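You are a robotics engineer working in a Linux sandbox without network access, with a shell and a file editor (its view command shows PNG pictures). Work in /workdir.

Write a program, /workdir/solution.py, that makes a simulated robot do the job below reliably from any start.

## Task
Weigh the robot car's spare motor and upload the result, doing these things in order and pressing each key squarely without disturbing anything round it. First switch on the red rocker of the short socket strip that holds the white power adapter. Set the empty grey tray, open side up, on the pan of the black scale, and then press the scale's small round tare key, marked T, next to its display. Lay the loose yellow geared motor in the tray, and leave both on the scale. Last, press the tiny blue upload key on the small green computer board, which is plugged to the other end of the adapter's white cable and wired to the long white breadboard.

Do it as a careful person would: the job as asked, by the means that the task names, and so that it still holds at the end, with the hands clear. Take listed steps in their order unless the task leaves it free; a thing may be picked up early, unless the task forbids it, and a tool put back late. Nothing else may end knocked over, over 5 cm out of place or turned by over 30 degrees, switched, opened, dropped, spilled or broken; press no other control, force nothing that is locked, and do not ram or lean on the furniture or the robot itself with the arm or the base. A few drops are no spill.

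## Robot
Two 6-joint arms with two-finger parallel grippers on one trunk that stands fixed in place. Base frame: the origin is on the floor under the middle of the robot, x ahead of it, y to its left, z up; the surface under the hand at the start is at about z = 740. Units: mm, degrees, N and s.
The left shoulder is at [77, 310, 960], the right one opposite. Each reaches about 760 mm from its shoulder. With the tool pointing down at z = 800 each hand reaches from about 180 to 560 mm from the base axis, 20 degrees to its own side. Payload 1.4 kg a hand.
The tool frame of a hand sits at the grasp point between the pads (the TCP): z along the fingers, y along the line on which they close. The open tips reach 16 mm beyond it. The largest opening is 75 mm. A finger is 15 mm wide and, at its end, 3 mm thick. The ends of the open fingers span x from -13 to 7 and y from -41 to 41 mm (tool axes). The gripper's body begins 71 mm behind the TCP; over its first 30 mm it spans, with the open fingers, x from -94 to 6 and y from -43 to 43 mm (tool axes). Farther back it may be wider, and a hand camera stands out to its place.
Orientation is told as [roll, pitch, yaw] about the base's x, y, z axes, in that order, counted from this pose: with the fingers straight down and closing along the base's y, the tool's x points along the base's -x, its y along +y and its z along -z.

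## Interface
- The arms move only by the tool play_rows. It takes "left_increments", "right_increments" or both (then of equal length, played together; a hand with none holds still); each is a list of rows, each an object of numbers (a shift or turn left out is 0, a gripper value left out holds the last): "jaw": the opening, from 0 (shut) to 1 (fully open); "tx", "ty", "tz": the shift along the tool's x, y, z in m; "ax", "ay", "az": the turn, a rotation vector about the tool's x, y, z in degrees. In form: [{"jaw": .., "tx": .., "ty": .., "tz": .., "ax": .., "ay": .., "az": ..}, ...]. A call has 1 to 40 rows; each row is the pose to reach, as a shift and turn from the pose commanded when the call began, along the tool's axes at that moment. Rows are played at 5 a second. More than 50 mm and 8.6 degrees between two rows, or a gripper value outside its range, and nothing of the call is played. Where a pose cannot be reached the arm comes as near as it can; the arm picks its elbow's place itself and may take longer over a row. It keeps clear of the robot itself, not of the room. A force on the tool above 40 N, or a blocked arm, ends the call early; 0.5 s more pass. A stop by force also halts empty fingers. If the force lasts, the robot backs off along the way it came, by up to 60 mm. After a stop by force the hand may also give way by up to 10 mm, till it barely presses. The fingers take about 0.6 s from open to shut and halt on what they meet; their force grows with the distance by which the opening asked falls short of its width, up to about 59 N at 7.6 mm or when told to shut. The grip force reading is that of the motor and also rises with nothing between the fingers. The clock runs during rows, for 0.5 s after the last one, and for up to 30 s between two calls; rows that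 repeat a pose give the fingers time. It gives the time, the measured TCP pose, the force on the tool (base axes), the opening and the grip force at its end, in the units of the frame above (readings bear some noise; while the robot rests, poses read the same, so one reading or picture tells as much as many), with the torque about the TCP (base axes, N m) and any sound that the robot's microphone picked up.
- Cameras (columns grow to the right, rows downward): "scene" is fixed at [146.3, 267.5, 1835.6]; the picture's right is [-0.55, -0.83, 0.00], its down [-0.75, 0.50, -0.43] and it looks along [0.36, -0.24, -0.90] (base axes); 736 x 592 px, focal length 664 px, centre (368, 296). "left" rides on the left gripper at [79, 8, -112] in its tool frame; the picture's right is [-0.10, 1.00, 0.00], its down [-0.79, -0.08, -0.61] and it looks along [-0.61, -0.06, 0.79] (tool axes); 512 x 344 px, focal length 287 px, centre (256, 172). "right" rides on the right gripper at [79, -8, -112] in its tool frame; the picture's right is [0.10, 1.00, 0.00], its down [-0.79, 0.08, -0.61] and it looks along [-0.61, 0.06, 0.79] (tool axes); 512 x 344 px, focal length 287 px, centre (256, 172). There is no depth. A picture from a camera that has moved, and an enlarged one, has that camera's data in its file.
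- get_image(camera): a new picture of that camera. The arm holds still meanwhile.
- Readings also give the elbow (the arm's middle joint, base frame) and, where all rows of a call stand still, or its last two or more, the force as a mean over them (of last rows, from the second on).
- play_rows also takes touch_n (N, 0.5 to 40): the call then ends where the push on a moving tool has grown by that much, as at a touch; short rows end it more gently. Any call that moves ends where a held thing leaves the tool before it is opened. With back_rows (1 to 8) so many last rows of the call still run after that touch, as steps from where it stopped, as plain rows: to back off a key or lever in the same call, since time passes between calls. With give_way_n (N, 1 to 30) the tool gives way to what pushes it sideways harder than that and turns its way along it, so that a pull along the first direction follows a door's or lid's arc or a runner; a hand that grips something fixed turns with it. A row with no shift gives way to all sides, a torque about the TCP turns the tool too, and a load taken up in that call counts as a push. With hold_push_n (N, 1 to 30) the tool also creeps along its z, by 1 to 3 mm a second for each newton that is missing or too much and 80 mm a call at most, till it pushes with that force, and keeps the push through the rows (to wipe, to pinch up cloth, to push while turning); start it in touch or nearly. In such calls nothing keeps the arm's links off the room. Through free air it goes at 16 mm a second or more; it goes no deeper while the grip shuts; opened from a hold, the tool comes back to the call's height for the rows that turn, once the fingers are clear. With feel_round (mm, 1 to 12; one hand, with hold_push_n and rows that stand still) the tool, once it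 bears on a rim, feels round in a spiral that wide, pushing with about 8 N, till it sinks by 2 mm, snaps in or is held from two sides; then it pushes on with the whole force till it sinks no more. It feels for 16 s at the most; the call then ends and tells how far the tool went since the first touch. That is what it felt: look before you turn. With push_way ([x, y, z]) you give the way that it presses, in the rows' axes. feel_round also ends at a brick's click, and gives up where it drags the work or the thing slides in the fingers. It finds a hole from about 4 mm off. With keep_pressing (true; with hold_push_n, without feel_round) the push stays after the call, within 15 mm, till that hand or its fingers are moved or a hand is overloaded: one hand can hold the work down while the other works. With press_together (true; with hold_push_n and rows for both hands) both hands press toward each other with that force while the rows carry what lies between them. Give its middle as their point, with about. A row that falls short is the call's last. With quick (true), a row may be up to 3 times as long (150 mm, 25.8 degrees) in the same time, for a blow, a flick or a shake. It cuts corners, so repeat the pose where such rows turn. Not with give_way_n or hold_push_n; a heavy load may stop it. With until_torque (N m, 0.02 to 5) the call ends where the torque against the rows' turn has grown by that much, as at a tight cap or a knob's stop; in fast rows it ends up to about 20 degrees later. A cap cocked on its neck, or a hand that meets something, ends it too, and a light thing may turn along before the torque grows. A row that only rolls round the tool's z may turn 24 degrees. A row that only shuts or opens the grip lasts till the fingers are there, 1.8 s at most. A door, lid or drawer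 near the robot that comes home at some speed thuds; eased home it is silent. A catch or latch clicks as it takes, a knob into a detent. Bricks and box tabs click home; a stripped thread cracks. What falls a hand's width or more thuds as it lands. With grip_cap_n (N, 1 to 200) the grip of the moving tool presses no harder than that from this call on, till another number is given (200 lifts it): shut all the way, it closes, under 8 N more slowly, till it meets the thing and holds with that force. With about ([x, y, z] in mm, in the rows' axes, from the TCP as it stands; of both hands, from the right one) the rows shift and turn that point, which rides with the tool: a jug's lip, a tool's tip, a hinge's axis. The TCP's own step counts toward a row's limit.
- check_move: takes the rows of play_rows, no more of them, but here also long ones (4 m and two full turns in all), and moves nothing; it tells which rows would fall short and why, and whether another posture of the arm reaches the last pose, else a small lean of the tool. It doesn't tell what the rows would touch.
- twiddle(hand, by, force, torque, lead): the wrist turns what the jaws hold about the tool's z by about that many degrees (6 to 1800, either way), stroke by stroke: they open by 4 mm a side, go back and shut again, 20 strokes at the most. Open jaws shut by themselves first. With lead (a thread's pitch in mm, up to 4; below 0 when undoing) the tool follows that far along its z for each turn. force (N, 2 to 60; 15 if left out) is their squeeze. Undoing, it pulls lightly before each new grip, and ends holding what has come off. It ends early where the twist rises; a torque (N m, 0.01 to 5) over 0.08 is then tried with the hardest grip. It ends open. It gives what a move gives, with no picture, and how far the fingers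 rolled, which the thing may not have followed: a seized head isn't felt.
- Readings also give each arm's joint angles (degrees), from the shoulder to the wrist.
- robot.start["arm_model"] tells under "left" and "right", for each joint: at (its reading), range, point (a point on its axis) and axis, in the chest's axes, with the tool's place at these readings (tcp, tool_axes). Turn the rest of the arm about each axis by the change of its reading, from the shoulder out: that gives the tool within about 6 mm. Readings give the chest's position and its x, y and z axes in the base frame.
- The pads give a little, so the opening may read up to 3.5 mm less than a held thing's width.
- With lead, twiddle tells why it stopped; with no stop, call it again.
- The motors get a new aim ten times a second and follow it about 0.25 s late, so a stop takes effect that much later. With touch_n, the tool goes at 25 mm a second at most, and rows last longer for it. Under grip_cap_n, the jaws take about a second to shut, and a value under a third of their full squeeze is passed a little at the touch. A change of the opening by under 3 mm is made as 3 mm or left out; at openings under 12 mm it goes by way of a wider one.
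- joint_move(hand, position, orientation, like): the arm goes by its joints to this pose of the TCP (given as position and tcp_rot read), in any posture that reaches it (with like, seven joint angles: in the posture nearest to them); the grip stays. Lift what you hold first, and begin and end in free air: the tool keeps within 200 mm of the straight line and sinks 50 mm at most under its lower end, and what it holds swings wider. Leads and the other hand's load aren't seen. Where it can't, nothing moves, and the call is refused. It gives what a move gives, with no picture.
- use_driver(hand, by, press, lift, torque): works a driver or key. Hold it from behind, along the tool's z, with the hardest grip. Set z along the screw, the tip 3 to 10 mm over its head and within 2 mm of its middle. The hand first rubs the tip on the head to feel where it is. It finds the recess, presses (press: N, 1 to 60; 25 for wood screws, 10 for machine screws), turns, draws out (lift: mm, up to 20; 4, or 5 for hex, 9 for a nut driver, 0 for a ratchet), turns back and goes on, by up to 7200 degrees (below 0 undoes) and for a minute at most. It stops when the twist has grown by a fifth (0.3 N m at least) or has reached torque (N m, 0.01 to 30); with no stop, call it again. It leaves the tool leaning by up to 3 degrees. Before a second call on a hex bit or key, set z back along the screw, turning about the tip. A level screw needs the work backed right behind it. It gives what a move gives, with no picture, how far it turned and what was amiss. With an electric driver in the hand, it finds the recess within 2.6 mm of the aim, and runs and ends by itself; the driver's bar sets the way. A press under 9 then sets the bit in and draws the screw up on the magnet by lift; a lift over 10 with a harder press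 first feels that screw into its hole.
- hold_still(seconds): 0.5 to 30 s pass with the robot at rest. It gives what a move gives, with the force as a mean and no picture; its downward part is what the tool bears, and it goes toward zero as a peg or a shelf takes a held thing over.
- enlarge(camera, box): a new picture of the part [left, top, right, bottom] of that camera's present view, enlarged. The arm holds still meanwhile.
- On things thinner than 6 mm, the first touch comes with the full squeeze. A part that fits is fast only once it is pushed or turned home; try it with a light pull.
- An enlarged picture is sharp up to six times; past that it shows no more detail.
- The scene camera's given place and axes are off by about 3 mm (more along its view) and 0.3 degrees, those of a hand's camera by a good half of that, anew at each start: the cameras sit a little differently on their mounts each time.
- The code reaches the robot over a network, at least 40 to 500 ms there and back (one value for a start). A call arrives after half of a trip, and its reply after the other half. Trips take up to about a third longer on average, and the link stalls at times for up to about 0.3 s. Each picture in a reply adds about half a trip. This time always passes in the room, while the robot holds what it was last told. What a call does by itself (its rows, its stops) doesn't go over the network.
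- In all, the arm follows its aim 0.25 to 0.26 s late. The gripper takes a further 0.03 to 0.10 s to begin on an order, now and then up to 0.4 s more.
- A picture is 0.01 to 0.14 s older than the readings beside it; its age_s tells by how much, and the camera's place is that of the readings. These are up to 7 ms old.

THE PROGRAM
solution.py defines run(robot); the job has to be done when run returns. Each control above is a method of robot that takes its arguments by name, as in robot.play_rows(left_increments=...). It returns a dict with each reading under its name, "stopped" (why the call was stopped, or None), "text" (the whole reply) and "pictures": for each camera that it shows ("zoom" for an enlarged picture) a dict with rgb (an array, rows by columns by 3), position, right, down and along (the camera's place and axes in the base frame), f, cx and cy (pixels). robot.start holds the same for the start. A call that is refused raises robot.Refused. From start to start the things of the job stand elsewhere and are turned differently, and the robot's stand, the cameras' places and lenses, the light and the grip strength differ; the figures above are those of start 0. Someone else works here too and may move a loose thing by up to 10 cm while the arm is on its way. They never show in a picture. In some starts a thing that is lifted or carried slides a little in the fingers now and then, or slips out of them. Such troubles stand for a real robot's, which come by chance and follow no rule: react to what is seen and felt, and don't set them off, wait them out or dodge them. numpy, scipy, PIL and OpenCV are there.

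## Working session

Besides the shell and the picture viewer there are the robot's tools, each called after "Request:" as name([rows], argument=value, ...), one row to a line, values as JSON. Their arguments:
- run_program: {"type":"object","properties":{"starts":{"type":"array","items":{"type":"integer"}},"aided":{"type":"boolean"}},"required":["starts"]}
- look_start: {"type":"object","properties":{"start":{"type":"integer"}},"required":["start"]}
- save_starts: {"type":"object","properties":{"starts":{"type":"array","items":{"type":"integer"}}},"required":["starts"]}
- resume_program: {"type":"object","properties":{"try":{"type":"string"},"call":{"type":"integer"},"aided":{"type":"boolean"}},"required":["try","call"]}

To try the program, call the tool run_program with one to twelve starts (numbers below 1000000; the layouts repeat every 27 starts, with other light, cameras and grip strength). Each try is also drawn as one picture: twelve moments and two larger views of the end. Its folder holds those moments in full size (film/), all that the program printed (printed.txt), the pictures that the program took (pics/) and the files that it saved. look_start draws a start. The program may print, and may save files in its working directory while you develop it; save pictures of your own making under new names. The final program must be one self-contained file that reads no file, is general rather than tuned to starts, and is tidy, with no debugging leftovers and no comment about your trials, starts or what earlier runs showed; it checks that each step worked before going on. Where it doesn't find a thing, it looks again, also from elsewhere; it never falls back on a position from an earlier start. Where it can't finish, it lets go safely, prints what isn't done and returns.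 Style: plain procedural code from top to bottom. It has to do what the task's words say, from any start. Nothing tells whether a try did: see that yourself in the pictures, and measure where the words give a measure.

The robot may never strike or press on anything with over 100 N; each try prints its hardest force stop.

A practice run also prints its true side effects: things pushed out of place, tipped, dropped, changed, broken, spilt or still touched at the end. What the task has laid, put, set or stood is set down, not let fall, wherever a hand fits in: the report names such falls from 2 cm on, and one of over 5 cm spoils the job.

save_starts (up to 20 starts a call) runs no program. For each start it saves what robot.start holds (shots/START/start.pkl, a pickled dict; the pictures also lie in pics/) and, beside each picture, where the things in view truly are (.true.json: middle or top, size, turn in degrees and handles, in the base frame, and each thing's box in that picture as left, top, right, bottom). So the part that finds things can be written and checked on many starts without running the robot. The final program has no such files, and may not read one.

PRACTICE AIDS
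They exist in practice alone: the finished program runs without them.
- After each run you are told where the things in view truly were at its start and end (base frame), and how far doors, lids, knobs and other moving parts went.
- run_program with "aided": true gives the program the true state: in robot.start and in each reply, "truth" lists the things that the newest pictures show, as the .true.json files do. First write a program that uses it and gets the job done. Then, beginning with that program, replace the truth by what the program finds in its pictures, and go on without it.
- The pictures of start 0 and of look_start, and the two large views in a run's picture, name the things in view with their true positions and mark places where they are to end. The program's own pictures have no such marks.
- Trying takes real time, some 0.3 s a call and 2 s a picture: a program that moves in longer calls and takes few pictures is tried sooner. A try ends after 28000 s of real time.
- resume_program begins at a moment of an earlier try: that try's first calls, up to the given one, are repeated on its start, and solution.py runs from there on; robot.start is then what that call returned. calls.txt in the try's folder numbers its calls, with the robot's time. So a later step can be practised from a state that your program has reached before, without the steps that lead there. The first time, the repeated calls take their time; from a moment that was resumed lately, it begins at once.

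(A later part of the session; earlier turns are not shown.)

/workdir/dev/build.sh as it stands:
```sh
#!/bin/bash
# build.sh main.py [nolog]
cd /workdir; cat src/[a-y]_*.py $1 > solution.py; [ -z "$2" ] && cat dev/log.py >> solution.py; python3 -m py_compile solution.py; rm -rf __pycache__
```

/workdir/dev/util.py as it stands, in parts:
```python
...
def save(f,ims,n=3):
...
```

Request:
run_program(starts=[216,217,218,219,220,221,222,223,224,225,226,227])

```text
start 216: the program ran to its end; ended at 235 s after 185 calls; force stops 0; side effects: none; picture: runs/038_start216/film.png
truly, at the start (base frame, mm): short socket rail switch middle [619.0, 235.0, 784.0], turned to -12.0 degrees (shut -12.0, open 12.0); grey recycling tray middle [258.0, 19.0, 751.0], turned 112.0 degrees; kitchen scale pan top [540.0, -52.0, 758.0], turned 0.0 degrees; kitchen scale tare button middle [595.0, -156.0, 759.0], slid to -0.0 (shut 0.0, open 2.0); geared motor middle [371.0, -171.0, 751.0], turned -18.0 degrees; grey recycling tray floor top [258.0, 19.0, 742.0], turned 112.0 degrees; marker pen middle [430.0, -340.0, 749.0], turned -70.0 degrees; kitchen scale middle [540.0, -70.0, 749.0], turned 0.0 degrees
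truly, at the end (base frame, mm): short socket rail switch middle [621.0, 235.0, 784.0], turned to 12.0 degrees (shut -12.0, open 12.0); grey recycling tray middle [545.0, -51.0, 769.0], turned 0.0 degrees; kitchen scale pan top [540.0, -52.0, 758.0], turned 0.0 degrees; kitchen scale tare button middle [595.0, -156.0, 759.0], slid to -0.0 (shut 0.0, open 2.0); geared motor middle [536.0, -55.0, 773.0], turned 45.0 degrees; grey recycling tray floor top [545.0, -51.0, 760.0], turned 0.0 degrees; pliers middle [427.0, -520.0, 748.0], turned -98.0 degrees; marker pen middle [430.0, -340.0, 749.0], turned -70.0 degrees; insulating tape middle [490.0, -690.0, 749.0], turned -90.0 degrees; empty tape core middle [435.0, -755.0, 749.0], turned -90.0 degrees
truly, parts that move: short socket rail switch turns from -12 (shut) to 12 (open) degrees: -12 at the start, -12 to 12 on the way, 12 at the end; kitchen scale tare button slides from 0 (shut) to 2 (open) mm: -0 at the start, -0 to 2 on the way, -0 at the end; upload button slides from 0 (shut) to 1 (open) mm: -0 at the start, -0 to 1 on the way, -0 at the end
The motor is weighed and the result uploaded.

start 217: the program ran to its end; ended at 283 s after 191 calls; force stops 0; side effects: none; picture: runs/038_start217/film.png
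truly, at the start (base frame, mm): short socket rail switch middle [619.0, 235.0, 784.0], turned to -12.0 degrees (shut -12.0, open 12.0); grey recycling tray middle [339.0, 14.0, 751.0], turned 79.0 degrees; kitchen scale pan top [540.0, -52.0, 758.0], turned 0.0 degrees; kitchen scale tare button middle [595.0, -156.0, 759.0], slid to -0.0 (shut 0.0, open 2.0); geared motor middle [301.0, -195.0, 751.0], turned -19.0 degrees; grey recycling tray floor top [339.0, 14.0, 742.0], turned 79.0 degrees; marker pen middle [430.0, -340.0, 749.0], turned -70.0 degrees; kitchen scale middle [540.0, -70.0, 749.0], turned 0.0 degrees
truly, at the end (base frame, mm): short socket rail switch middle [621.0, 235.0, 784.0], turned to 12.0 degrees (shut -12.0, open 12.0); grey recycling tray middle [543.0, -50.0, 769.0], turned -180.0 degrees; kitchen scale pan top [540.0, -52.0, 758.0], turned 0.0 degrees; kitchen scale tare button middle [595.0, -156.0, 759.0], slid to -0.0 (shut 0.0, open 2.0); geared motor middle [539.0, -47.0, 773.0], turned -61.0 degrees; grey recycling tray floor top [543.0, -50.0, 760.0], turned -180.0 degrees; pliers middle [427.0, -520.0, 748.0], turned -98.0 degrees; marker pen middle [430.0, -340.0, 749.0], turned -70.0 degrees; insulating tape middle [490.0, -690.0, 749.0], turned -90.0 degrees; empty tape core middle [435.0, -755.0, 749.0], turned -90.0 degrees
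truly, parts that move: short socket rail switch turns from -12 (shut) to 12 (open) degrees: -12 at the start, -12 to 12 on the way, 12 at the end; kitchen scale tare button slides from 0 (shut) to 2 (open) mm: -0 at the start, -0 to 2 on the way, -0 at the end; upload button slides from 0 (shut) to 1 (open) mm: -0 at the start, -0 to 1 on the way, -0 at the end
The motor is weighed and the result uploaded.

start 218: the program ran to its end; ended at 219 s after 179 calls; force stops 0; side effects: none; picture: runs/038_start218/film.png
truly, at the start (base frame, mm): short socket rail switch middle [619.0, 235.0, 784.0], turned to -12.0 degrees (shut -12.0, open 12.0); grey recycling tray middle [336.0, 25.0, 751.0], turned 74.0 degrees; kitchen scale pan top [540.0, -52.0, 758.0], turned 0.0 degrees; kitchen scale tare button middle [595.0, -156.0, 759.0], slid to -0.0 (shut 0.0, open 2.0); geared motor middle [295.0, -215.0, 751.0], turned -160.0 degrees; grey recycling tray floor top [336.0, 25.0, 742.0], turned 74.0 degrees; marker pen middle [430.0, -340.0, 749.0], turned -70.0 degrees; kitchen scale middle [540.0, -70.0, 749.0], turned 0.0 degrees
truly, at the end (base frame, mm): short socket rail switch middle [621.0, 235.0, 784.0], turned to 12.0 degrees (shut -12.0, open 12.0); grey recycling tray middle [539.0, -61.0, 769.0], turned 0.0 degrees; kitchen scale pan top [540.0, -52.0, 758.0], turned 0.0 degrees; kitchen scale tare button middle [595.0, -156.0, 759.0], slid to -0.0 (shut 0.0, open 2.0); geared motor middle [512.0, -70.0, 773.0], turned -166.0 degrees; grey recycling tray floor top [539.0, -61.0, 760.0], turned 0.0 degrees; pliers middle [427.0, -520.0, 748.0], turned -98.0 degrees; marker pen middle [430.0, -340.0, 749.0], turned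 -70.0 degrees; insulating tape middle [490.0, -690.0, 749.0], turned -90.0 degrees; empty tape core middle [435.0, -755.0, 749.0], turned -90.0 degrees
truly, parts that move: short socket rail switch turns from -12 (shut) to 12 (open) degrees: -12 at the start, -12 to 12 on the way, 12 at the end; kitchen scale tare button slides from 0 (shut) to 2 (open) mm: -0 at the start, -0 to 2 on the way, -0 at the end; upload button slides from 0 (shut) to 1 (open) mm: -0 at the start, -0 to 1 on the way, -0 at the end
The motor is weighed and the result uploaded.

start 219: the program ran to its end; ended at 223 s after 188 calls; force stops 0; side effects: none; picture: runs/038_start219/film.png
truly, at the start (base frame, mm): short socket rail switch middle [619.0, 285.0, 784.0], turned to -12.0 degrees (shut -12.0, open 12.0); grey recycling tray middle [364.0, -58.0, 751.0], turned 110.0 degrees; kitchen scale pan top [540.0, -2.0, 758.0], turned 0.0 degrees; kitchen scale tare button middle [595.0, -106.0, 759.0], slid to -0.0 (shut 0.0, open 2.0); geared motor middle [260.0, -75.0, 751.0], turned -8.0 degrees; grey recycling tray floor top [364.0, -58.0, 742.0], turned 110.0 degrees; marker pen middle [430.0, -290.0, 749.0], turned -70.0 degrees; kitchen scale middle [540.0, -20.0, 749.0], turned 0.0 degrees
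truly, at the end (base frame, mm): short socket rail switch middle [621.0, 285.0, 784.0], turned to 12.0 degrees (shut -12.0, open 12.0); grey recycling tray middle [552.0, -7.0, 769.0], turned -180.0 degrees; kitchen scale pan top [540.0, -2.0, 758.0], turned 0.0 degrees; kitchen scale tare button middle [595.0, -106.0, 759.0], slid to -0.0 (shut 0.0, open 2.0); geared motor middle [553.0, -10.0, 773.0], turned -61.0 degrees; grey recycling tray floor top [552.0, -7.0, 760.0], turned -180.0 degrees; pliers middle [427.0, -470.0, 748.0], turned -98.0 degrees; marker pen middle [430.0, -290.0, 749.0], turned -70.0 degrees; insulating tape middle [490.0, -640.0, 749.0], turned -90.0 degrees; empty tape core middle [435.0, -705.0, 749.0], turned -90.0 degrees
truly, parts that move: short socket rail switch turns from -12 (shut) to 12 (open) degrees: -12 at the start, -12 to 12 on the way, 12 at the end; kitchen scale tare button slides from 0 (shut) to 2 (open) mm: -0 at the start, -0 to 2 on the way, -0 at the end; upload button slides from 0 (shut) to 1 (open) mm: -0 at the start, -0 to 1 on the way, -0 at the end
The motor is weighed and the result uploaded.

start 220: the program ran to its end; ended at 234 s after 191 calls; force stops 0; side effects: none; picture: runs/038_start220/film.png
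truly, at the start (base frame, mm): short socket rail switch middle [619.0, 235.0, 784.0], turned to -12.0 degrees (shut -12.0, open 12.0); grey recycling tray middle [351.0, -79.0, 751.0], turned 12.0 degrees; kitchen scale pan top [540.0, -52.0, 758.0], turned 0.0 degrees; kitchen scale tare button middle [595.0, -156.0, 759.0], slid to -0.0 (shut 0.0, open 2.0); geared motor middle [404.0, -240.0, 751.0], turned 82.0 degrees; grey recycling tray floor top [351.0, -79.0, 742.0], turned 12.0 degrees; marker pen middle [430.0, -340.0, 749.0], turned -70.0 degrees; kitchen scale middle [540.0, -70.0, 749.0], turned 0.0 degrees
truly, at the end (base frame, mm): short socket rail switch middle [621.0, 235.0, 784.0], turned to 12.0 degrees (shut -12.0, open 12.0); grey recycling tray middle [548.0, -53.0, 769.0], turned 0.0 degrees; kitchen scale pan top [540.0, -52.0, 758.0], turned 0.0 degrees; kitchen scale tare button middle [595.0, -156.0, 759.0], slid to -0.0 (shut 0.0, open 2.0); geared motor middle [522.0, -50.0, 773.0], turned 15.0 degrees; grey recycling tray floor top [548.0, -53.0, 760.0], turned 0.0 degrees; pliers middle [427.0, -520.0, 748.0], turned -98.0 degrees; marker pen middle [430.0, -340.0, 749.0], turned -70.0 degrees; insulating tape middle [490.0, -690.0, 749.0], turned -90.0 degrees; empty tape core middle [435.0, -755.0, 749.0], turned -90.0 degrees
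truly, parts that move: short socket rail switch turns from -12 (shut) to 12 (open) degrees: -12 at the start, -12 to 12 on the way, 12 at the end; kitchen scale tare button slides from 0 (shut) to 2 (open) mm: -0 at the start, -0 to 2 on the way, -0 at the end; upload button slides from 0 (shut) to 1 (open) mm: -0 at the start, -0 to 1 on the way, -0 at the end
The motor is weighed and the result uploaded.

start 221: the program ran to its end; ended at 276 s after 188 calls; force stops 0; side effects: none; picture: runs/038_start221/film.png
truly, at the start (base frame, mm): short socket rail switch middle [619.0, 235.0, 784.0], turned to -12.0 degrees (shut -12.0, open 12.0); grey recycling tray middle [333.0, 56.0, 751.0], turned -60.0 degrees; kitchen scale pan top [540.0, -52.0, 758.0], turned 0.0 degrees; kitchen scale tare button middle [595.0, -156.0, 759.0], slid to -0.0 (shut 0.0, open 2.0); geared motor middle [403.0, -157.0, 751.0], turned 141.0 degrees; grey recycling tray floor top [333.0, 56.0, 742.0], turned -60.0 degrees; marker pen middle [430.0, -340.0, 749.0], turned -70.0 degrees; kitchen scale middle [540.0, -70.0, 749.0], turned 0.0 degrees
truly, at the end (base frame, mm): short socket rail switch middle [621.0, 235.0, 784.0], turned to 12.0 degrees (shut -12.0, open 12.0); grey recycling tray middle [539.0, -50.0, 769.0], turned -1.0 degrees; kitchen scale pan top [540.0, -52.0, 758.0], turned 0.0 degrees; kitchen scale tare button middle [595.0, -156.0, 759.0], slid to -0.0 (shut 0.0, open 2.0); geared motor middle [533.0, -59.0, 773.0], turned 150.0 degrees; grey recycling tray floor top [539.0, -50.0, 760.0], turned -1.0 degrees; pliers middle [427.0, -520.0, 748.0], turned -98.0 degrees; marker pen middle [430.0, -340.0, 749.0], turned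 -70.0 degrees; insulating tape middle [490.0, -690.0, 749.0], turned -90.0 degrees; empty tape core middle [435.0, -755.0, 749.0], turned -90.0 degrees
truly, parts that move: short socket rail switch turns from -12 (shut) to 12 (open) degrees: -12 at the start, -12 to 12 on the way, 12 at the end; kitchen scale tare button slides from 0 (shut) to 2 (open) mm: -0 at the start, -0 to 2 on the way, -0 at the end; tester plunger slides from 0 (shut) to 8 (open) mm: -0 at the start, -0 to -0 on the way, -0 at the end; upload button slides from 0 (shut) to 1 (open) mm: -0 at the start, -0 to 1 on the way, -0 at the end
The motor is weighed and the result uploaded.

start 222: the program ran to its end; ended at 232 s after 185 calls; force stops 0; side effects: none; picture: runs/038_start222/film.png
truly, at the start (base frame, mm): short socket rail switch middle [619.0, 285.0, 784.0], turned to -12.0 degrees (shut -12.0, open 12.0); grey recycling tray middle [256.0, 76.0, 751.0], turned 78.0 degrees; kitchen scale pan top [540.0, -2.0, 758.0], turned 0.0 degrees; kitchen scale tare button middle [595.0, -106.0, 759.0], slid to -0.0 (shut 0.0, open 2.0); geared motor middle [492.0, -166.0, 751.0], turned 87.0 degrees; grey recycling tray floor top [256.0, 76.0, 742.0], turned 78.0 degrees; marker pen middle [430.0, -290.0, 749.0], turned -70.0 degrees; kitchen scale middle [540.0, -20.0, 749.0], turned 0.0 degrees
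truly, at the end (base frame, mm): short socket rail switch middle [621.0, 285.0, 784.0], turned to 12.0 degrees (shut -12.0, open 12.0); grey recycling tray middle [550.0, 3.0, 769.0], turned 20.0 degrees; kitchen scale pan top [540.0, -2.0, 758.0], turned 0.0 degrees; kitchen scale tare button middle [595.0, -106.0, 759.0], slid to -0.0 (shut 0.0, open 2.0); geared motor middle [522.0, -3.0, 773.0], turned 105.0 degrees; grey recycling tray floor top [550.0, 3.0, 760.0], turned 20.0 degrees; pliers middle [427.0, -470.0, 748.0], turned -98.0 degrees; marker pen middle [430.0, -290.0, 749.0], turned -70.0 degrees; insulating tape middle [490.0, -640.0, 749.0], turned -90.0 degrees; empty tape core middle [435.0, -705.0, 749.0], turned -90.0 degrees
truly, parts that move: short socket rail switch turns from -12 (shut) to 12 (open) degrees: -12 at the start, -12 to 12 on the way, 12 at the end; kitchen scale tare button slides from 0 (shut) to 2 (open) mm: -0 at the start, -0 to 2 on the way, -0 at the end; upload button slides from 0 (shut) to 1 (open) mm: -0 at the start, -0 to 1 on the way, -0 at the end
The motor is weighed and the result uploaded.

start 223: the program ran to its end; ended at 244 s after 181 calls; force stops 0; side effects: none; picture: runs/038_start223/film.png
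truly, at the start (base frame, mm): short socket rail switch middle [619.0, 285.0, 784.0], turned to -12.0 degrees (shut -12.0, open 12.0); grey recycling tray middle [258.0, 74.0, 751.0], turned -5.0 degrees; kitchen scale pan top [540.0, -2.0, 758.0], turned 0.0 degrees; kitchen scale tare button middle [595.0, -106.0, 759.0], slid to -0.0 (shut 0.0, open 2.0); geared motor middle [394.0, -121.0, 751.0], turned -158.0 degrees; grey recycling tray floor top [258.0, 74.0, 742.0], turned -5.0 degrees; marker pen middle [430.0, -290.0, 749.0], turned -70.0 degrees; kitchen scale middle [540.0, -20.0, 749.0], turned 0.0 degrees; pliers middle [427.0, -470.0, 748.0], turned -98.0 degrees
truly, at the end (base frame, mm): short socket rail switch middle [621.0, 285.0, 784.0], turned to 12.0 degrees (shut -12.0, open 12.0); grey recycling tray middle [541.0, -5.0, 769.0], turned -170.0 degrees; kitchen scale pan top [540.0, -2.0, 758.0], turned 0.0 degrees; kitchen scale tare button middle [595.0, -106.0, 759.0], slid to -0.0 (shut 0.0, open 2.0); geared motor middle [541.0, -17.0, 773.0], turned 149.0 degrees; grey recycling tray floor top [541.0, -5.0, 760.0], turned -170.0 degrees; pliers middle [427.0, -470.0, 748.0], turned -98.0 degrees; marker pen middle [430.0, -290.0, 749.0], turned -70.0 degrees; insulating tape middle [490.0, -640.0, 749.0], turned -90.0 degrees; empty tape core middle [435.0, -705.0, 749.0], turned -90.0 degrees
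truly, parts that move: short socket rail switch turns from -12 (shut) to 12 (open) degrees: -12 at the start, -12 to 12 on the way, 12 at the end; kitchen scale tare button slides from 0 (shut) to 2 (open) mm: -0 at the start, -0 to 2 on the way, -0 at the end; upload button slides from 0 (shut) to 1 (open) mm: -0 at the start, -0 to 1 on the way, -0 at the end
The motor is weighed and the result uploaded.

start 224: the program ran to its end; ended at 259 s after 184 calls; force stops 0; side effects: none; picture: runs/038_start224/film.png
truly, at the start (base frame, mm): short socket rail switch middle [619.0, 235.0, 784.0], turned to -12.0 degrees (shut -12.0, open 12.0); grey recycling tray middle [331.0, 38.0, 751.0], turned 31.0 degrees; kitchen scale pan top [540.0, -52.0, 758.0], turned 0.0 degrees; kitchen scale tare button middle [595.0, -156.0, 759.0], slid to -0.0 (shut 0.0, open 2.0); geared motor middle [311.0, -321.0, 751.0], turned -57.0 degrees; grey recycling tray floor top [331.0, 38.0, 742.0], turned 31.0 degrees; marker pen middle [430.0, -340.0, 749.0], turned -70.0 degrees; kitchen scale middle [540.0, -70.0, 749.0], turned 0.0 degrees
truly, at the end (base frame, mm): short socket rail switch middle [621.0, 235.0, 784.0], turned to 12.0 degrees (shut -12.0, open 12.0); grey recycling tray middle [541.0, -55.0, 769.0], turned 0.0 degrees; kitchen scale pan top [540.0, -52.0, 758.0], turned 0.0 degrees; kitchen scale tare button middle [595.0, -156.0, 759.0], slid to -0.0 (shut 0.0, open 2.0); geared motor middle [523.0, -59.0, 773.0], turned 46.0 degrees; grey recycling tray floor top [541.0, -55.0, 760.0], turned 0.0 degrees; pliers middle [427.0, -520.0, 748.0], turned -98.0 degrees; marker pen middle [430.0, -340.0, 749.0], turned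 -70.0 degrees; insulating tape middle [490.0, -690.0, 749.0], turned -90.0 degrees; empty tape core middle [435.0, -755.0, 749.0], turned -90.0 degrees
truly, parts that move: short socket rail switch turns from -12 (shut) to 12 (open) degrees: -12 at the start, -12 to 12 on the way, 12 at the end; kitchen scale tare button slides from 0 (shut) to 2 (open) mm: -0 at the start, -0 to 2 on the way, -0 at the end; upload button slides from 0 (shut) to 1 (open) mm: -0 at the start, -0 to 1 on the way, -0 at the end
The motor is weighed and the result uploaded.

start 225: the program ran to its end; ended at 353 s after 254 calls; force stops 0; side effects: none; picture: runs/038_start225/film.png
truly, at the start (base frame, mm): short socket rail switch middle [619.0, 235.0, 784.0], turned to -12.0 degrees (shut -12.0, open 12.0); grey recycling tray middle [313.0, 39.0, 751.0], turned 142.0 degrees; kitchen scale pan top [540.0, -52.0, 758.0], turned 0.0 degrees; kitchen scale tare button middle [595.0, -156.0, 759.0], slid to -0.0 (shut 0.0, open 2.0); geared motor middle [310.0, -224.0, 751.0], turned -113.0 degrees; grey recycling tray floor top [313.0, 39.0, 742.0], turned 142.0 degrees; marker pen middle [430.0, -340.0, 749.0], turned -70.0 degrees; kitchen scale middle [540.0, -70.0, 749.0], turned 0.0 degrees
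truly, at the end (base frame, mm): short socket rail switch middle [621.0, 235.0, 784.0], turned to 12.0 degrees (shut -12.0, open 12.0); grey recycling tray middle [532.0, -53.0, 769.0], turned 10.0 degrees; kitchen scale pan top [540.0, -52.0, 758.0], turned 0.0 degrees; kitchen scale tare button middle [595.0, -156.0, 759.0], slid to -0.0 (shut 0.0, open 2.0); geared motor middle [504.0, -55.0, 773.0], turned -165.0 degrees; grey recycling tray floor top [532.0, -53.0, 760.0], turned 10.0 degrees; pliers middle [427.0, -520.0, 748.0], turned -98.0 degrees; marker pen middle [430.0, -340.0, 749.0], turned -70.0 degrees; insulating tape middle [490.0, -690.0, 749.0], turned -90.0 degrees; empty tape core middle [435.0, -755.0, 749.0], turned -90.0 degrees
truly, parts that move: short socket rail switch turns from -12 (shut) to 12 (open) degrees: -12 at the start, -12 to 12 on the way, 12 at the end; kitchen scale tare button slides from 0 (shut) to 2 (open) mm: -0 at the start, -0 to 2 on the way, -0 at the end; upload button slides from 0 (shut) to 1 (open) mm: -0 at the start, -0 to 1 on the way, -0 at the end
Trouble: the right hand camera does not find a thing where it was seen
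Trouble: the right hand camera does not find a thing where it was seen
The motor is weighed and the result uploaded.

start 226: the program ran to its end; ended at 240 s after 180 calls; force stops 0; side effects: none; picture: runs/038_start226/film.png
truly, at the start (base frame, mm): short socket rail switch middle [619.0, 235.0, 784.0], turned to -12.0 degrees (shut -12.0, open 12.0); grey recycling tray middle [319.0, -38.0, 751.0], turned -166.0 degrees; kitchen scale pan top [540.0, -52.0, 758.0], turned 0.0 degrees; kitchen scale tare button middle [595.0, -156.0, 759.0], slid to -0.0 (shut 0.0, open 2.0); geared motor middle [267.0, -223.0, 751.0], turned 9.0 degrees; grey recycling tray floor top [319.0, -38.0, 742.0], turned -166.0 degrees; marker pen middle [430.0, -340.0, 749.0], turned -70.0 degrees; kitchen scale middle [540.0, -70.0, 749.0], turned 0.0 degrees
truly, at the end (base frame, mm): short socket rail switch middle [621.0, 235.0, 784.0], turned to 12.0 degrees (shut -12.0, open 12.0); grey recycling tray middle [539.0, -55.0, 769.0], turned 180.0 degrees; kitchen scale pan top [540.0, -52.0, 758.0], turned 0.0 degrees; kitchen scale tare button middle [595.0, -156.0, 759.0], slid to -0.0 (shut 0.0, open 2.0); geared motor middle [515.0, -58.0, 773.0], turned 46.0 degrees; grey recycling tray floor top [539.0, -55.0, 760.0], turned 180.0 degrees; pliers middle [427.0, -520.0, 748.0], turned -98.0 degrees; marker pen middle [430.0, -340.0, 749.0], turned -70.0 degrees; insulating tape middle [490.0, -690.0, 749.0], turned -90.0 degrees; empty tape core middle [435.0, -755.0, 749.0], turned -90.0 degrees
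truly, parts that move: short socket rail switch turns from -12 (shut) to 12 (open) degrees: -12 at the start, -12 to 12 on the way, 12 at the end; kitchen scale tare button slides from 0 (shut) to 2 (open) mm: -0 at the start, -0 to 2 on the way, -0 at the end; upload button slides from 0 (shut) to 1 (open) mm: -0 at the start, -0 to 1 on the way, -0 at the end
The motor is weighed and the result uploaded.

start 227: the program ran to its end; ended at 280 s after 187 calls; force stops 0; side effects: none; picture: runs/038_start227/film.png
truly, at the start (base frame, mm): short socket rail switch middle [619.0, 235.0, 784.0], turned to -12.0 degrees (shut -12.0, open 12.0); grey recycling tray middle [364.0, -99.0, 751.0], turned 80.0 degrees; kitchen scale pan top [540.0, -52.0, 758.0], turned 0.0 degrees; kitchen scale tare button middle [595.0, -156.0, 759.0], slid to -0.0 (shut 0.0, open 2.0); geared motor middle [501.0, -227.0, 751.0], turned -149.0 degrees; grey recycling tray floor top [364.0, -99.0, 742.0], turned 80.0 degrees; marker pen middle [430.0, -340.0, 749.0], turned -70.0 degrees; kitchen scale middle [540.0, -70.0, 749.0], turned 0.0 degrees
truly, at the end (base frame, mm): short socket rail switch middle [621.0, 235.0, 784.0], turned to 12.0 degrees (shut -12.0, open 12.0); grey recycling tray middle [534.0, -63.0, 769.0], turned -179.0 degrees; kitchen scale pan top [540.0, -52.0, 758.0], turned 0.0 degrees; kitchen scale tare button middle [595.0, -156.0, 759.0], slid to -0.0 (shut 0.0, open 2.0); geared motor middle [522.0, -68.0, 773.0], turned -134.0 degrees; grey recycling tray floor top [534.0, -63.0, 760.0], turned -179.0 degrees; pliers middle [427.0, -520.0, 748.0], turned -98.0 degrees; marker pen middle [430.0, -340.0, 749.0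], turned -70.0 degrees; insulating tape middle [490.0, -690.0, 749.0], turned -90.0 degrees; empty tape core middle [435.0, -755.0, 749.0], turned -90.0 degrees
truly, parts that move: short socket rail switch turns from -12 (shut) to 12 (open) degrees: -12 at the start, -12 to 12 on the way, 12 at the end; kitchen scale tare button slides from 0 (shut) to 2 (open) mm: -0 at the start, -0 to 2 on the way, -0 at the end; upload button slides from 0 (shut) to 1 (open) mm: -0 at the start, -0 to 1 on the way, -0 at the end
The motor is weighed and the result uploaded.
```

View /workdir/runs/038_start225/film.png

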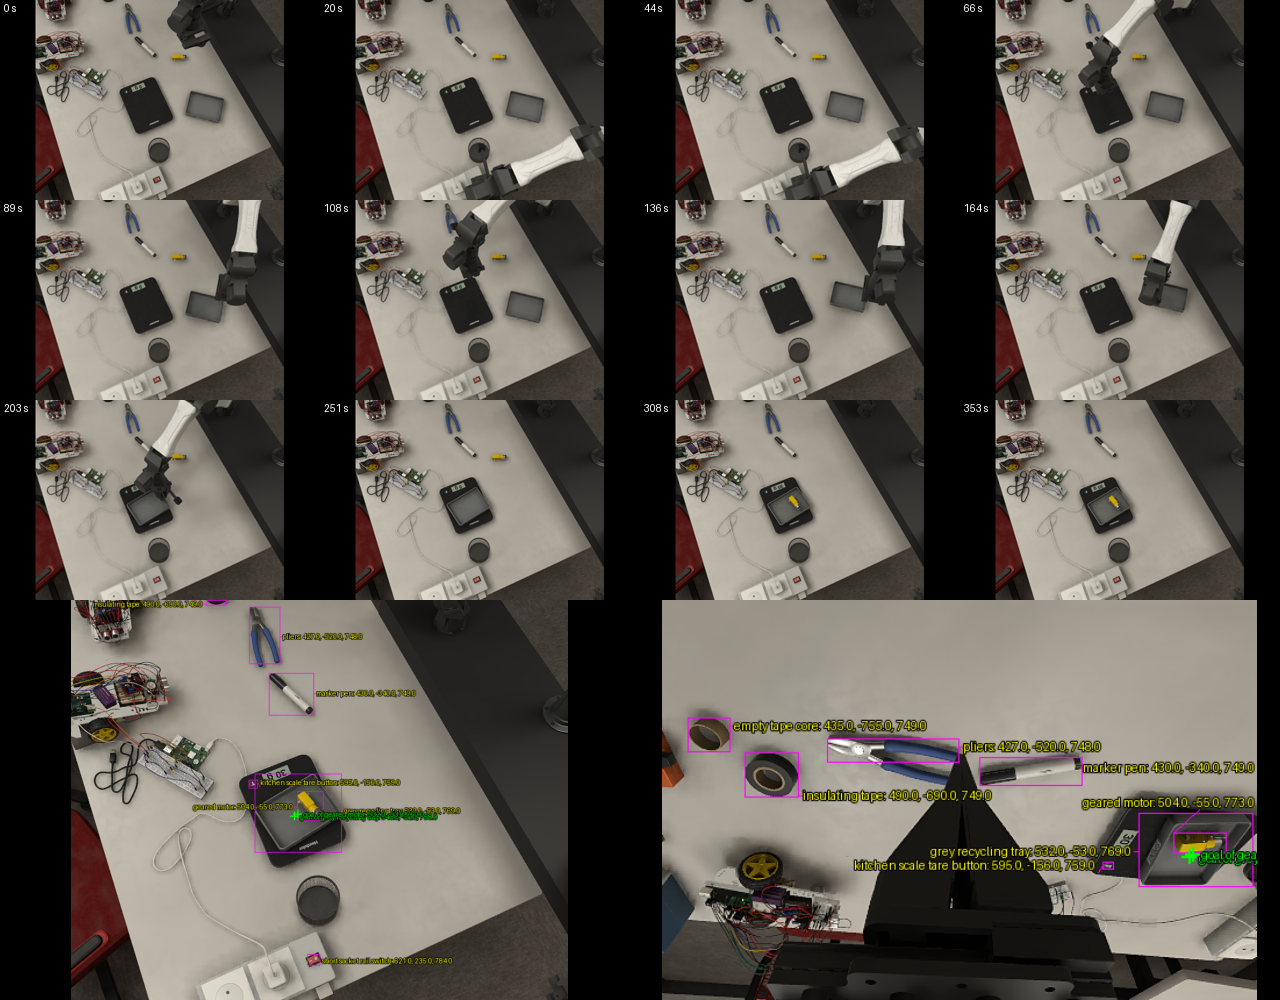

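View /workdir/runs/038_start221/film.png

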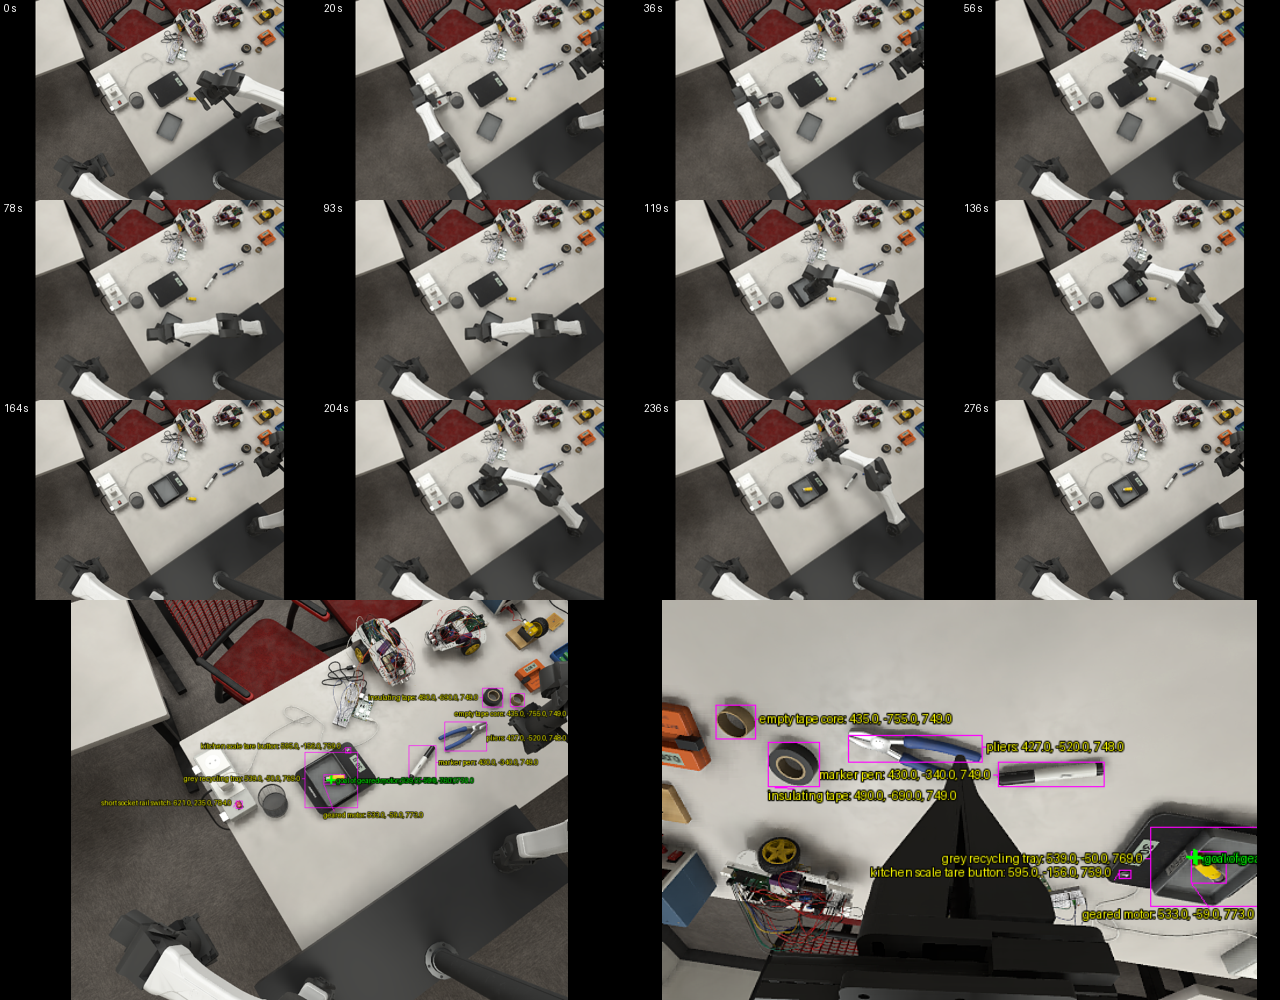

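```bash
cd /workdir/runs/038_start225; ls . pics | tr '\n' ' ' | cut -c1-1800
```

```text
.: calls.txt film film.png pics printed.txt solution.py  pics: 000_left.json 000_left.png 000_right.json 000_right.png 000_scene.json 000_scene.png 002_scene.json 002_scene.png 003_zoom.json 003_zoom.png 008_zoom.json 008_zoom.png 014_zoom.json 014_zoom.png 019_zoom.json 019_zoom.png 044_zoom.json 044_zoom.png 048_scene.json 048_scene.png 053_zoom.json 053_zoom.png 059_zoom.json 059_zoom.png 063_zoom.json 063_zoom.png 069_zoom.json 069_zoom.png 073_zoom.json 073_zoom.png 076_zoom.json 076_zoom.png 080_zoom.json 080_zoom.png 083_zoom.json 083_zoom.png 087_zoom.json 087_zoom.png 091_scene.json 091_scene.png 096_zoom.json 096_zoom.png 099_zoom.json 099_zoom.png 105_zoom.json 105_zoom.png 109_zoom.json 109_zoom.png 112_zoom.json 112_zoom.png 116_zoom.json 116_zoom.png 119_zoom.json 119_zoom.png 123_zoom.json 123_zoom.png 126_zoom.json 126_zoom.png 130_scene.json 130_scene.png 134_zoom.json 134_zoom.png 138_zoom.json 138_zoom.png 144_zoom.json 144_zoom.png 147_zoom.json 147_zoom.png 150_zoom.json 150_zoom.png 187_scene.json 187_scene.png 191_zoom.json 191_zoom.png 196_zoom.json 196_zoom.png 219_zoom.json 219_zoom.png 220_scene.json 220_scene.png 224_zoom.json 224_zoom.png 258_scene.json 258_scene.png 259_zoom.json 259_zoom.png 260_zoom.json 260_zoom.png 261_zoom.json 261_zoom.png 265_zoom.json 265_zoom.png 269_zoom.json 269_zoom.png 290_scene.json 290_scene.png 291_zoom.json 291_zoom.png 
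```

```bash
cd /workdir/dev; cat ../runs/038_start225/pics/069_zoom.json; echo; python3 - <<'E'
import cv2
from util import save
ims=[]
for n in ('069','073','076','080','083','087','144','147','150'):
    im=cv2.imread(f'../runs/038_start225/pics/{n}_zoom.png')[...,::-1].copy(); im=cv2.resize(im,(512,344)); cv2.putText(im,n,(4,14),0,.5,(255,0,255),1); ims.append(im)
save('a.png',ims,3)
E
cat log.py | head -70
```

```text
{"position": [197.7, -34.1, 1001.7], "right": [-0.8039, 0.5942, 0.0234], "down": [0.4971, 0.6499, 0.5749], "along": [0.3264, 0.4738, -0.8179], "f": 286.8, "cx": 256.0, "cy": 172.0, "age_s": 0.018}

# ---- dev logging
import pickle, time as _t
np.set_printoptions(precision=1,suppress=True,linewidth=220)
LOG=open('log.txt','w'); REF={'p':np.zeros(3)}; PICS=[]
def log(*a): print(*a,file=LOG); LOG.flush()
_read=read
def read(arm,reply):
    _read(arm,reply); h=arm['hand']
    ex=[l for l in reply['text'].split('\n') if l and not l.startswith(('left','right','chest','time'))]
    arm['ex']=ex
_play=play
def play(arm,aims,jaw=None):
    import inspect
    try: _play(arm,aims,jaw)
    finally:
        r=arm['reply']; h=arm['hand']
        log('%.1f'%r['time_s'],h[0],'/'.join(f.function for f in inspect.stack()[1:5] if f.function not in('follow','<module>'))[:28],len(aims),pose_of(arm)[0]-REF['p'],'lead',np.array2string(arm['aim']-arm['joints'],precision=2),'F',np.array(r[h+'_force']),'o',arm['opening'],' '.join(arm['ex'])[:150])
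_sight=sight
def sight(arm,frame,*a):
    c=_sight(arm,frame,*a); log('  sight',None if c is None else round(c,1),'error',arm['error'].ravel(),'tip rel',pose_of(arm)[0]-frame[0]); PICS[-1]['frame']=frame; return c
_pm=plan_move
def plan_move(arm,start,*a):
    t=_t.time(); p=_pm(arm,start,*a); log('  plan',start[0],'%.0f'%bearing(start[1][:,0]),p and ('hold',p[0][0],'y',p[0][1][:,1],'z',p[0][1][:,2],'goal',p[1][0],'%.0f'%bearing(p[1][1][:,0]),'spin %.0f'%p[2]),'%.1fs'%(_t.time()-t)); return p
_hp=hand_picture
def hand_picture(arm,centre=None,radius=None):
    p=_hp(arm,centre,radius); PICS.append({k:v for k,v in p.items() if k not in('colour','owner')}|dict(white=arm['white'],centre=centre,cam=arm['hand'],pose=pose_of(arm))); log('  pic',len(PICS)-1); return p
_sp=scene_picture
def scene_picture(scene,centre=None,radius=None):
    p=_sp(scene,centre,radius); PICS.append({k:v for k,v in p.items() if k not in('colour','owner')}|dict(white=scene['white'],centre=centre,cam='scene')); log('  scenepic',len(PICS)-1); return p
_lower=lower
def lower(arm,place,lowest,*a):
    REF['p']=place.copy(); log('  lower to',place,'tilt %.0f'%np.degrees(np.arccos(-pose_of(arm)[1][2,2])),'q',arm['joints']); r=_lower(arm,place,lowest,*a); log('  LOWERED',r,pose_of(arm)[0]-place)
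    if CONTACT_PICS: hand_picture(arm,place,45)
    return r
CONTACT_PICS=True
_travel=travel
def travel(arm,pose):
    REF['p']=np.zeros(3); _travel(arm,pose); log('%.1f'%arm['reply']['time_s'],arm['hand'][0],'travel',pose_of(arm)[0],arm['joints'],'lead',np.array2string(arm['aim']-arm['joints'],precision=2),' '.join(arm['ex'])[:150])
_search=search
def search(arms,pic,name,*a):
    f=_search(arms,pic,name,*a); log('  FOUND',name,f[0],'%.0f'%bearing(f[1][:,0])); return f
_cal=calibrate
def calibrate(arm,spots):
    _cal(arm,spots); log('  TIP',arm['hand'],arm['tip'])
_ns=try_step
def try_step(arms,scene,pic,step):
    log('STEP',step)
    try: return _ns(arms,scene,pic,step)
    except Exception as e: log('TROUBLE',repr(e)); raise
_run=run
def run(robot):
    try: _run(robot)
    finally: pickle.dump(PICS,open('pics.pkl','wb'))
```

View /workdir/dev/a.png

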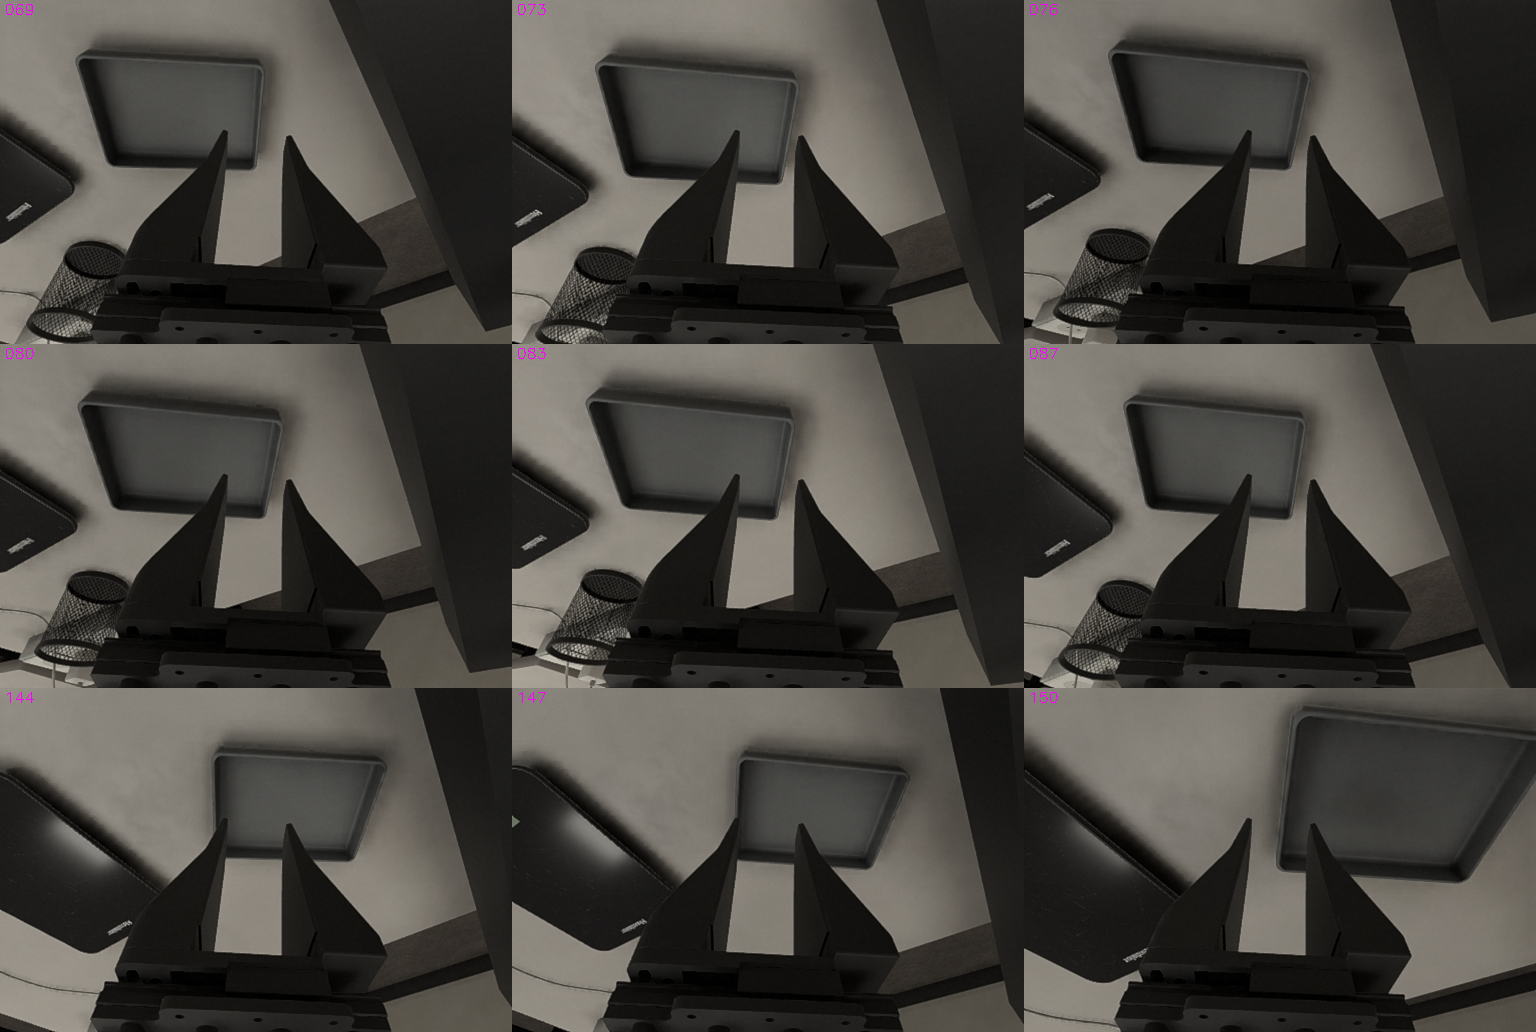

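```bash
cd /workdir; cp solution.py dev/final_v1.py; dev/build.sh src/z_run.py
```

```text
(no output)
```

Request:
run_program(starts=[225], aided=true)

```text
start 225: the program ran to its end; ended at 275 s after 200 calls; force stops 0; side effects: none; picture: runs/039_start225/film.png
truly, at the start (base frame, mm): short socket rail switch middle [619.0, 235.0, 784.0], turned to -12.0 degrees (shut -12.0, open 12.0); grey recycling tray middle [313.0, 39.0, 751.0], turned 142.0 degrees; kitchen scale pan top [540.0, -52.0, 758.0], turned 0.0 degrees; kitchen scale tare button middle [595.0, -156.0, 759.0], slid to -0.0 (shut 0.0, open 2.0); geared motor middle [310.0, -224.0, 751.0], turned -113.0 degrees; grey recycling tray floor top [313.0, 39.0, 742.0], turned 142.0 degrees; marker pen middle [430.0, -340.0, 749.0], turned -70.0 degrees; kitchen scale middle [540.0, -70.0, 749.0], turned 0.0 degrees
truly, at the end (base frame, mm): short socket rail switch middle [621.0, 235.0, 784.0], turned to 12.0 degrees (shut -12.0, open 12.0); grey recycling tray middle [541.0, -52.0, 769.0], turned -170.0 degrees; kitchen scale pan top [540.0, -52.0, 758.0], turned 0.0 degrees; kitchen scale tare button middle [595.0, -156.0, 759.0], slid to -0.0 (shut 0.0, open 2.0); geared motor middle [537.0, -51.0, 773.0], turned -104.0 degrees; grey recycling tray floor top [541.0, -52.0, 760.0], turned -170.0 degrees; pliers middle [427.0, -520.0, 748.0], turned -98.0 degrees; marker pen middle [430.0, -340.0, 749.0], turned -70.0 degrees; insulating tape middle [490.0, -690.0, 749.0], turned -90.0 degrees; empty tape core middle [435.0, -755.0, 749.0], turned -90.0 degrees
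truly, parts that move: short socket rail switch turns from -12 (shut) to 12 (open) degrees: -12 at the start, -12 to 12 on the way, 12 at the end; kitchen scale tare button slides from 0 (shut) to 2 (open) mm: -0 at the start, -0 to 2 on the way, -0 at the end; upload button slides from 0 (shut) to 1 (open) mm: -0 at the start, -0 to 1 on the way, -0 at the end
The motor is weighed and the result uploaded.
```

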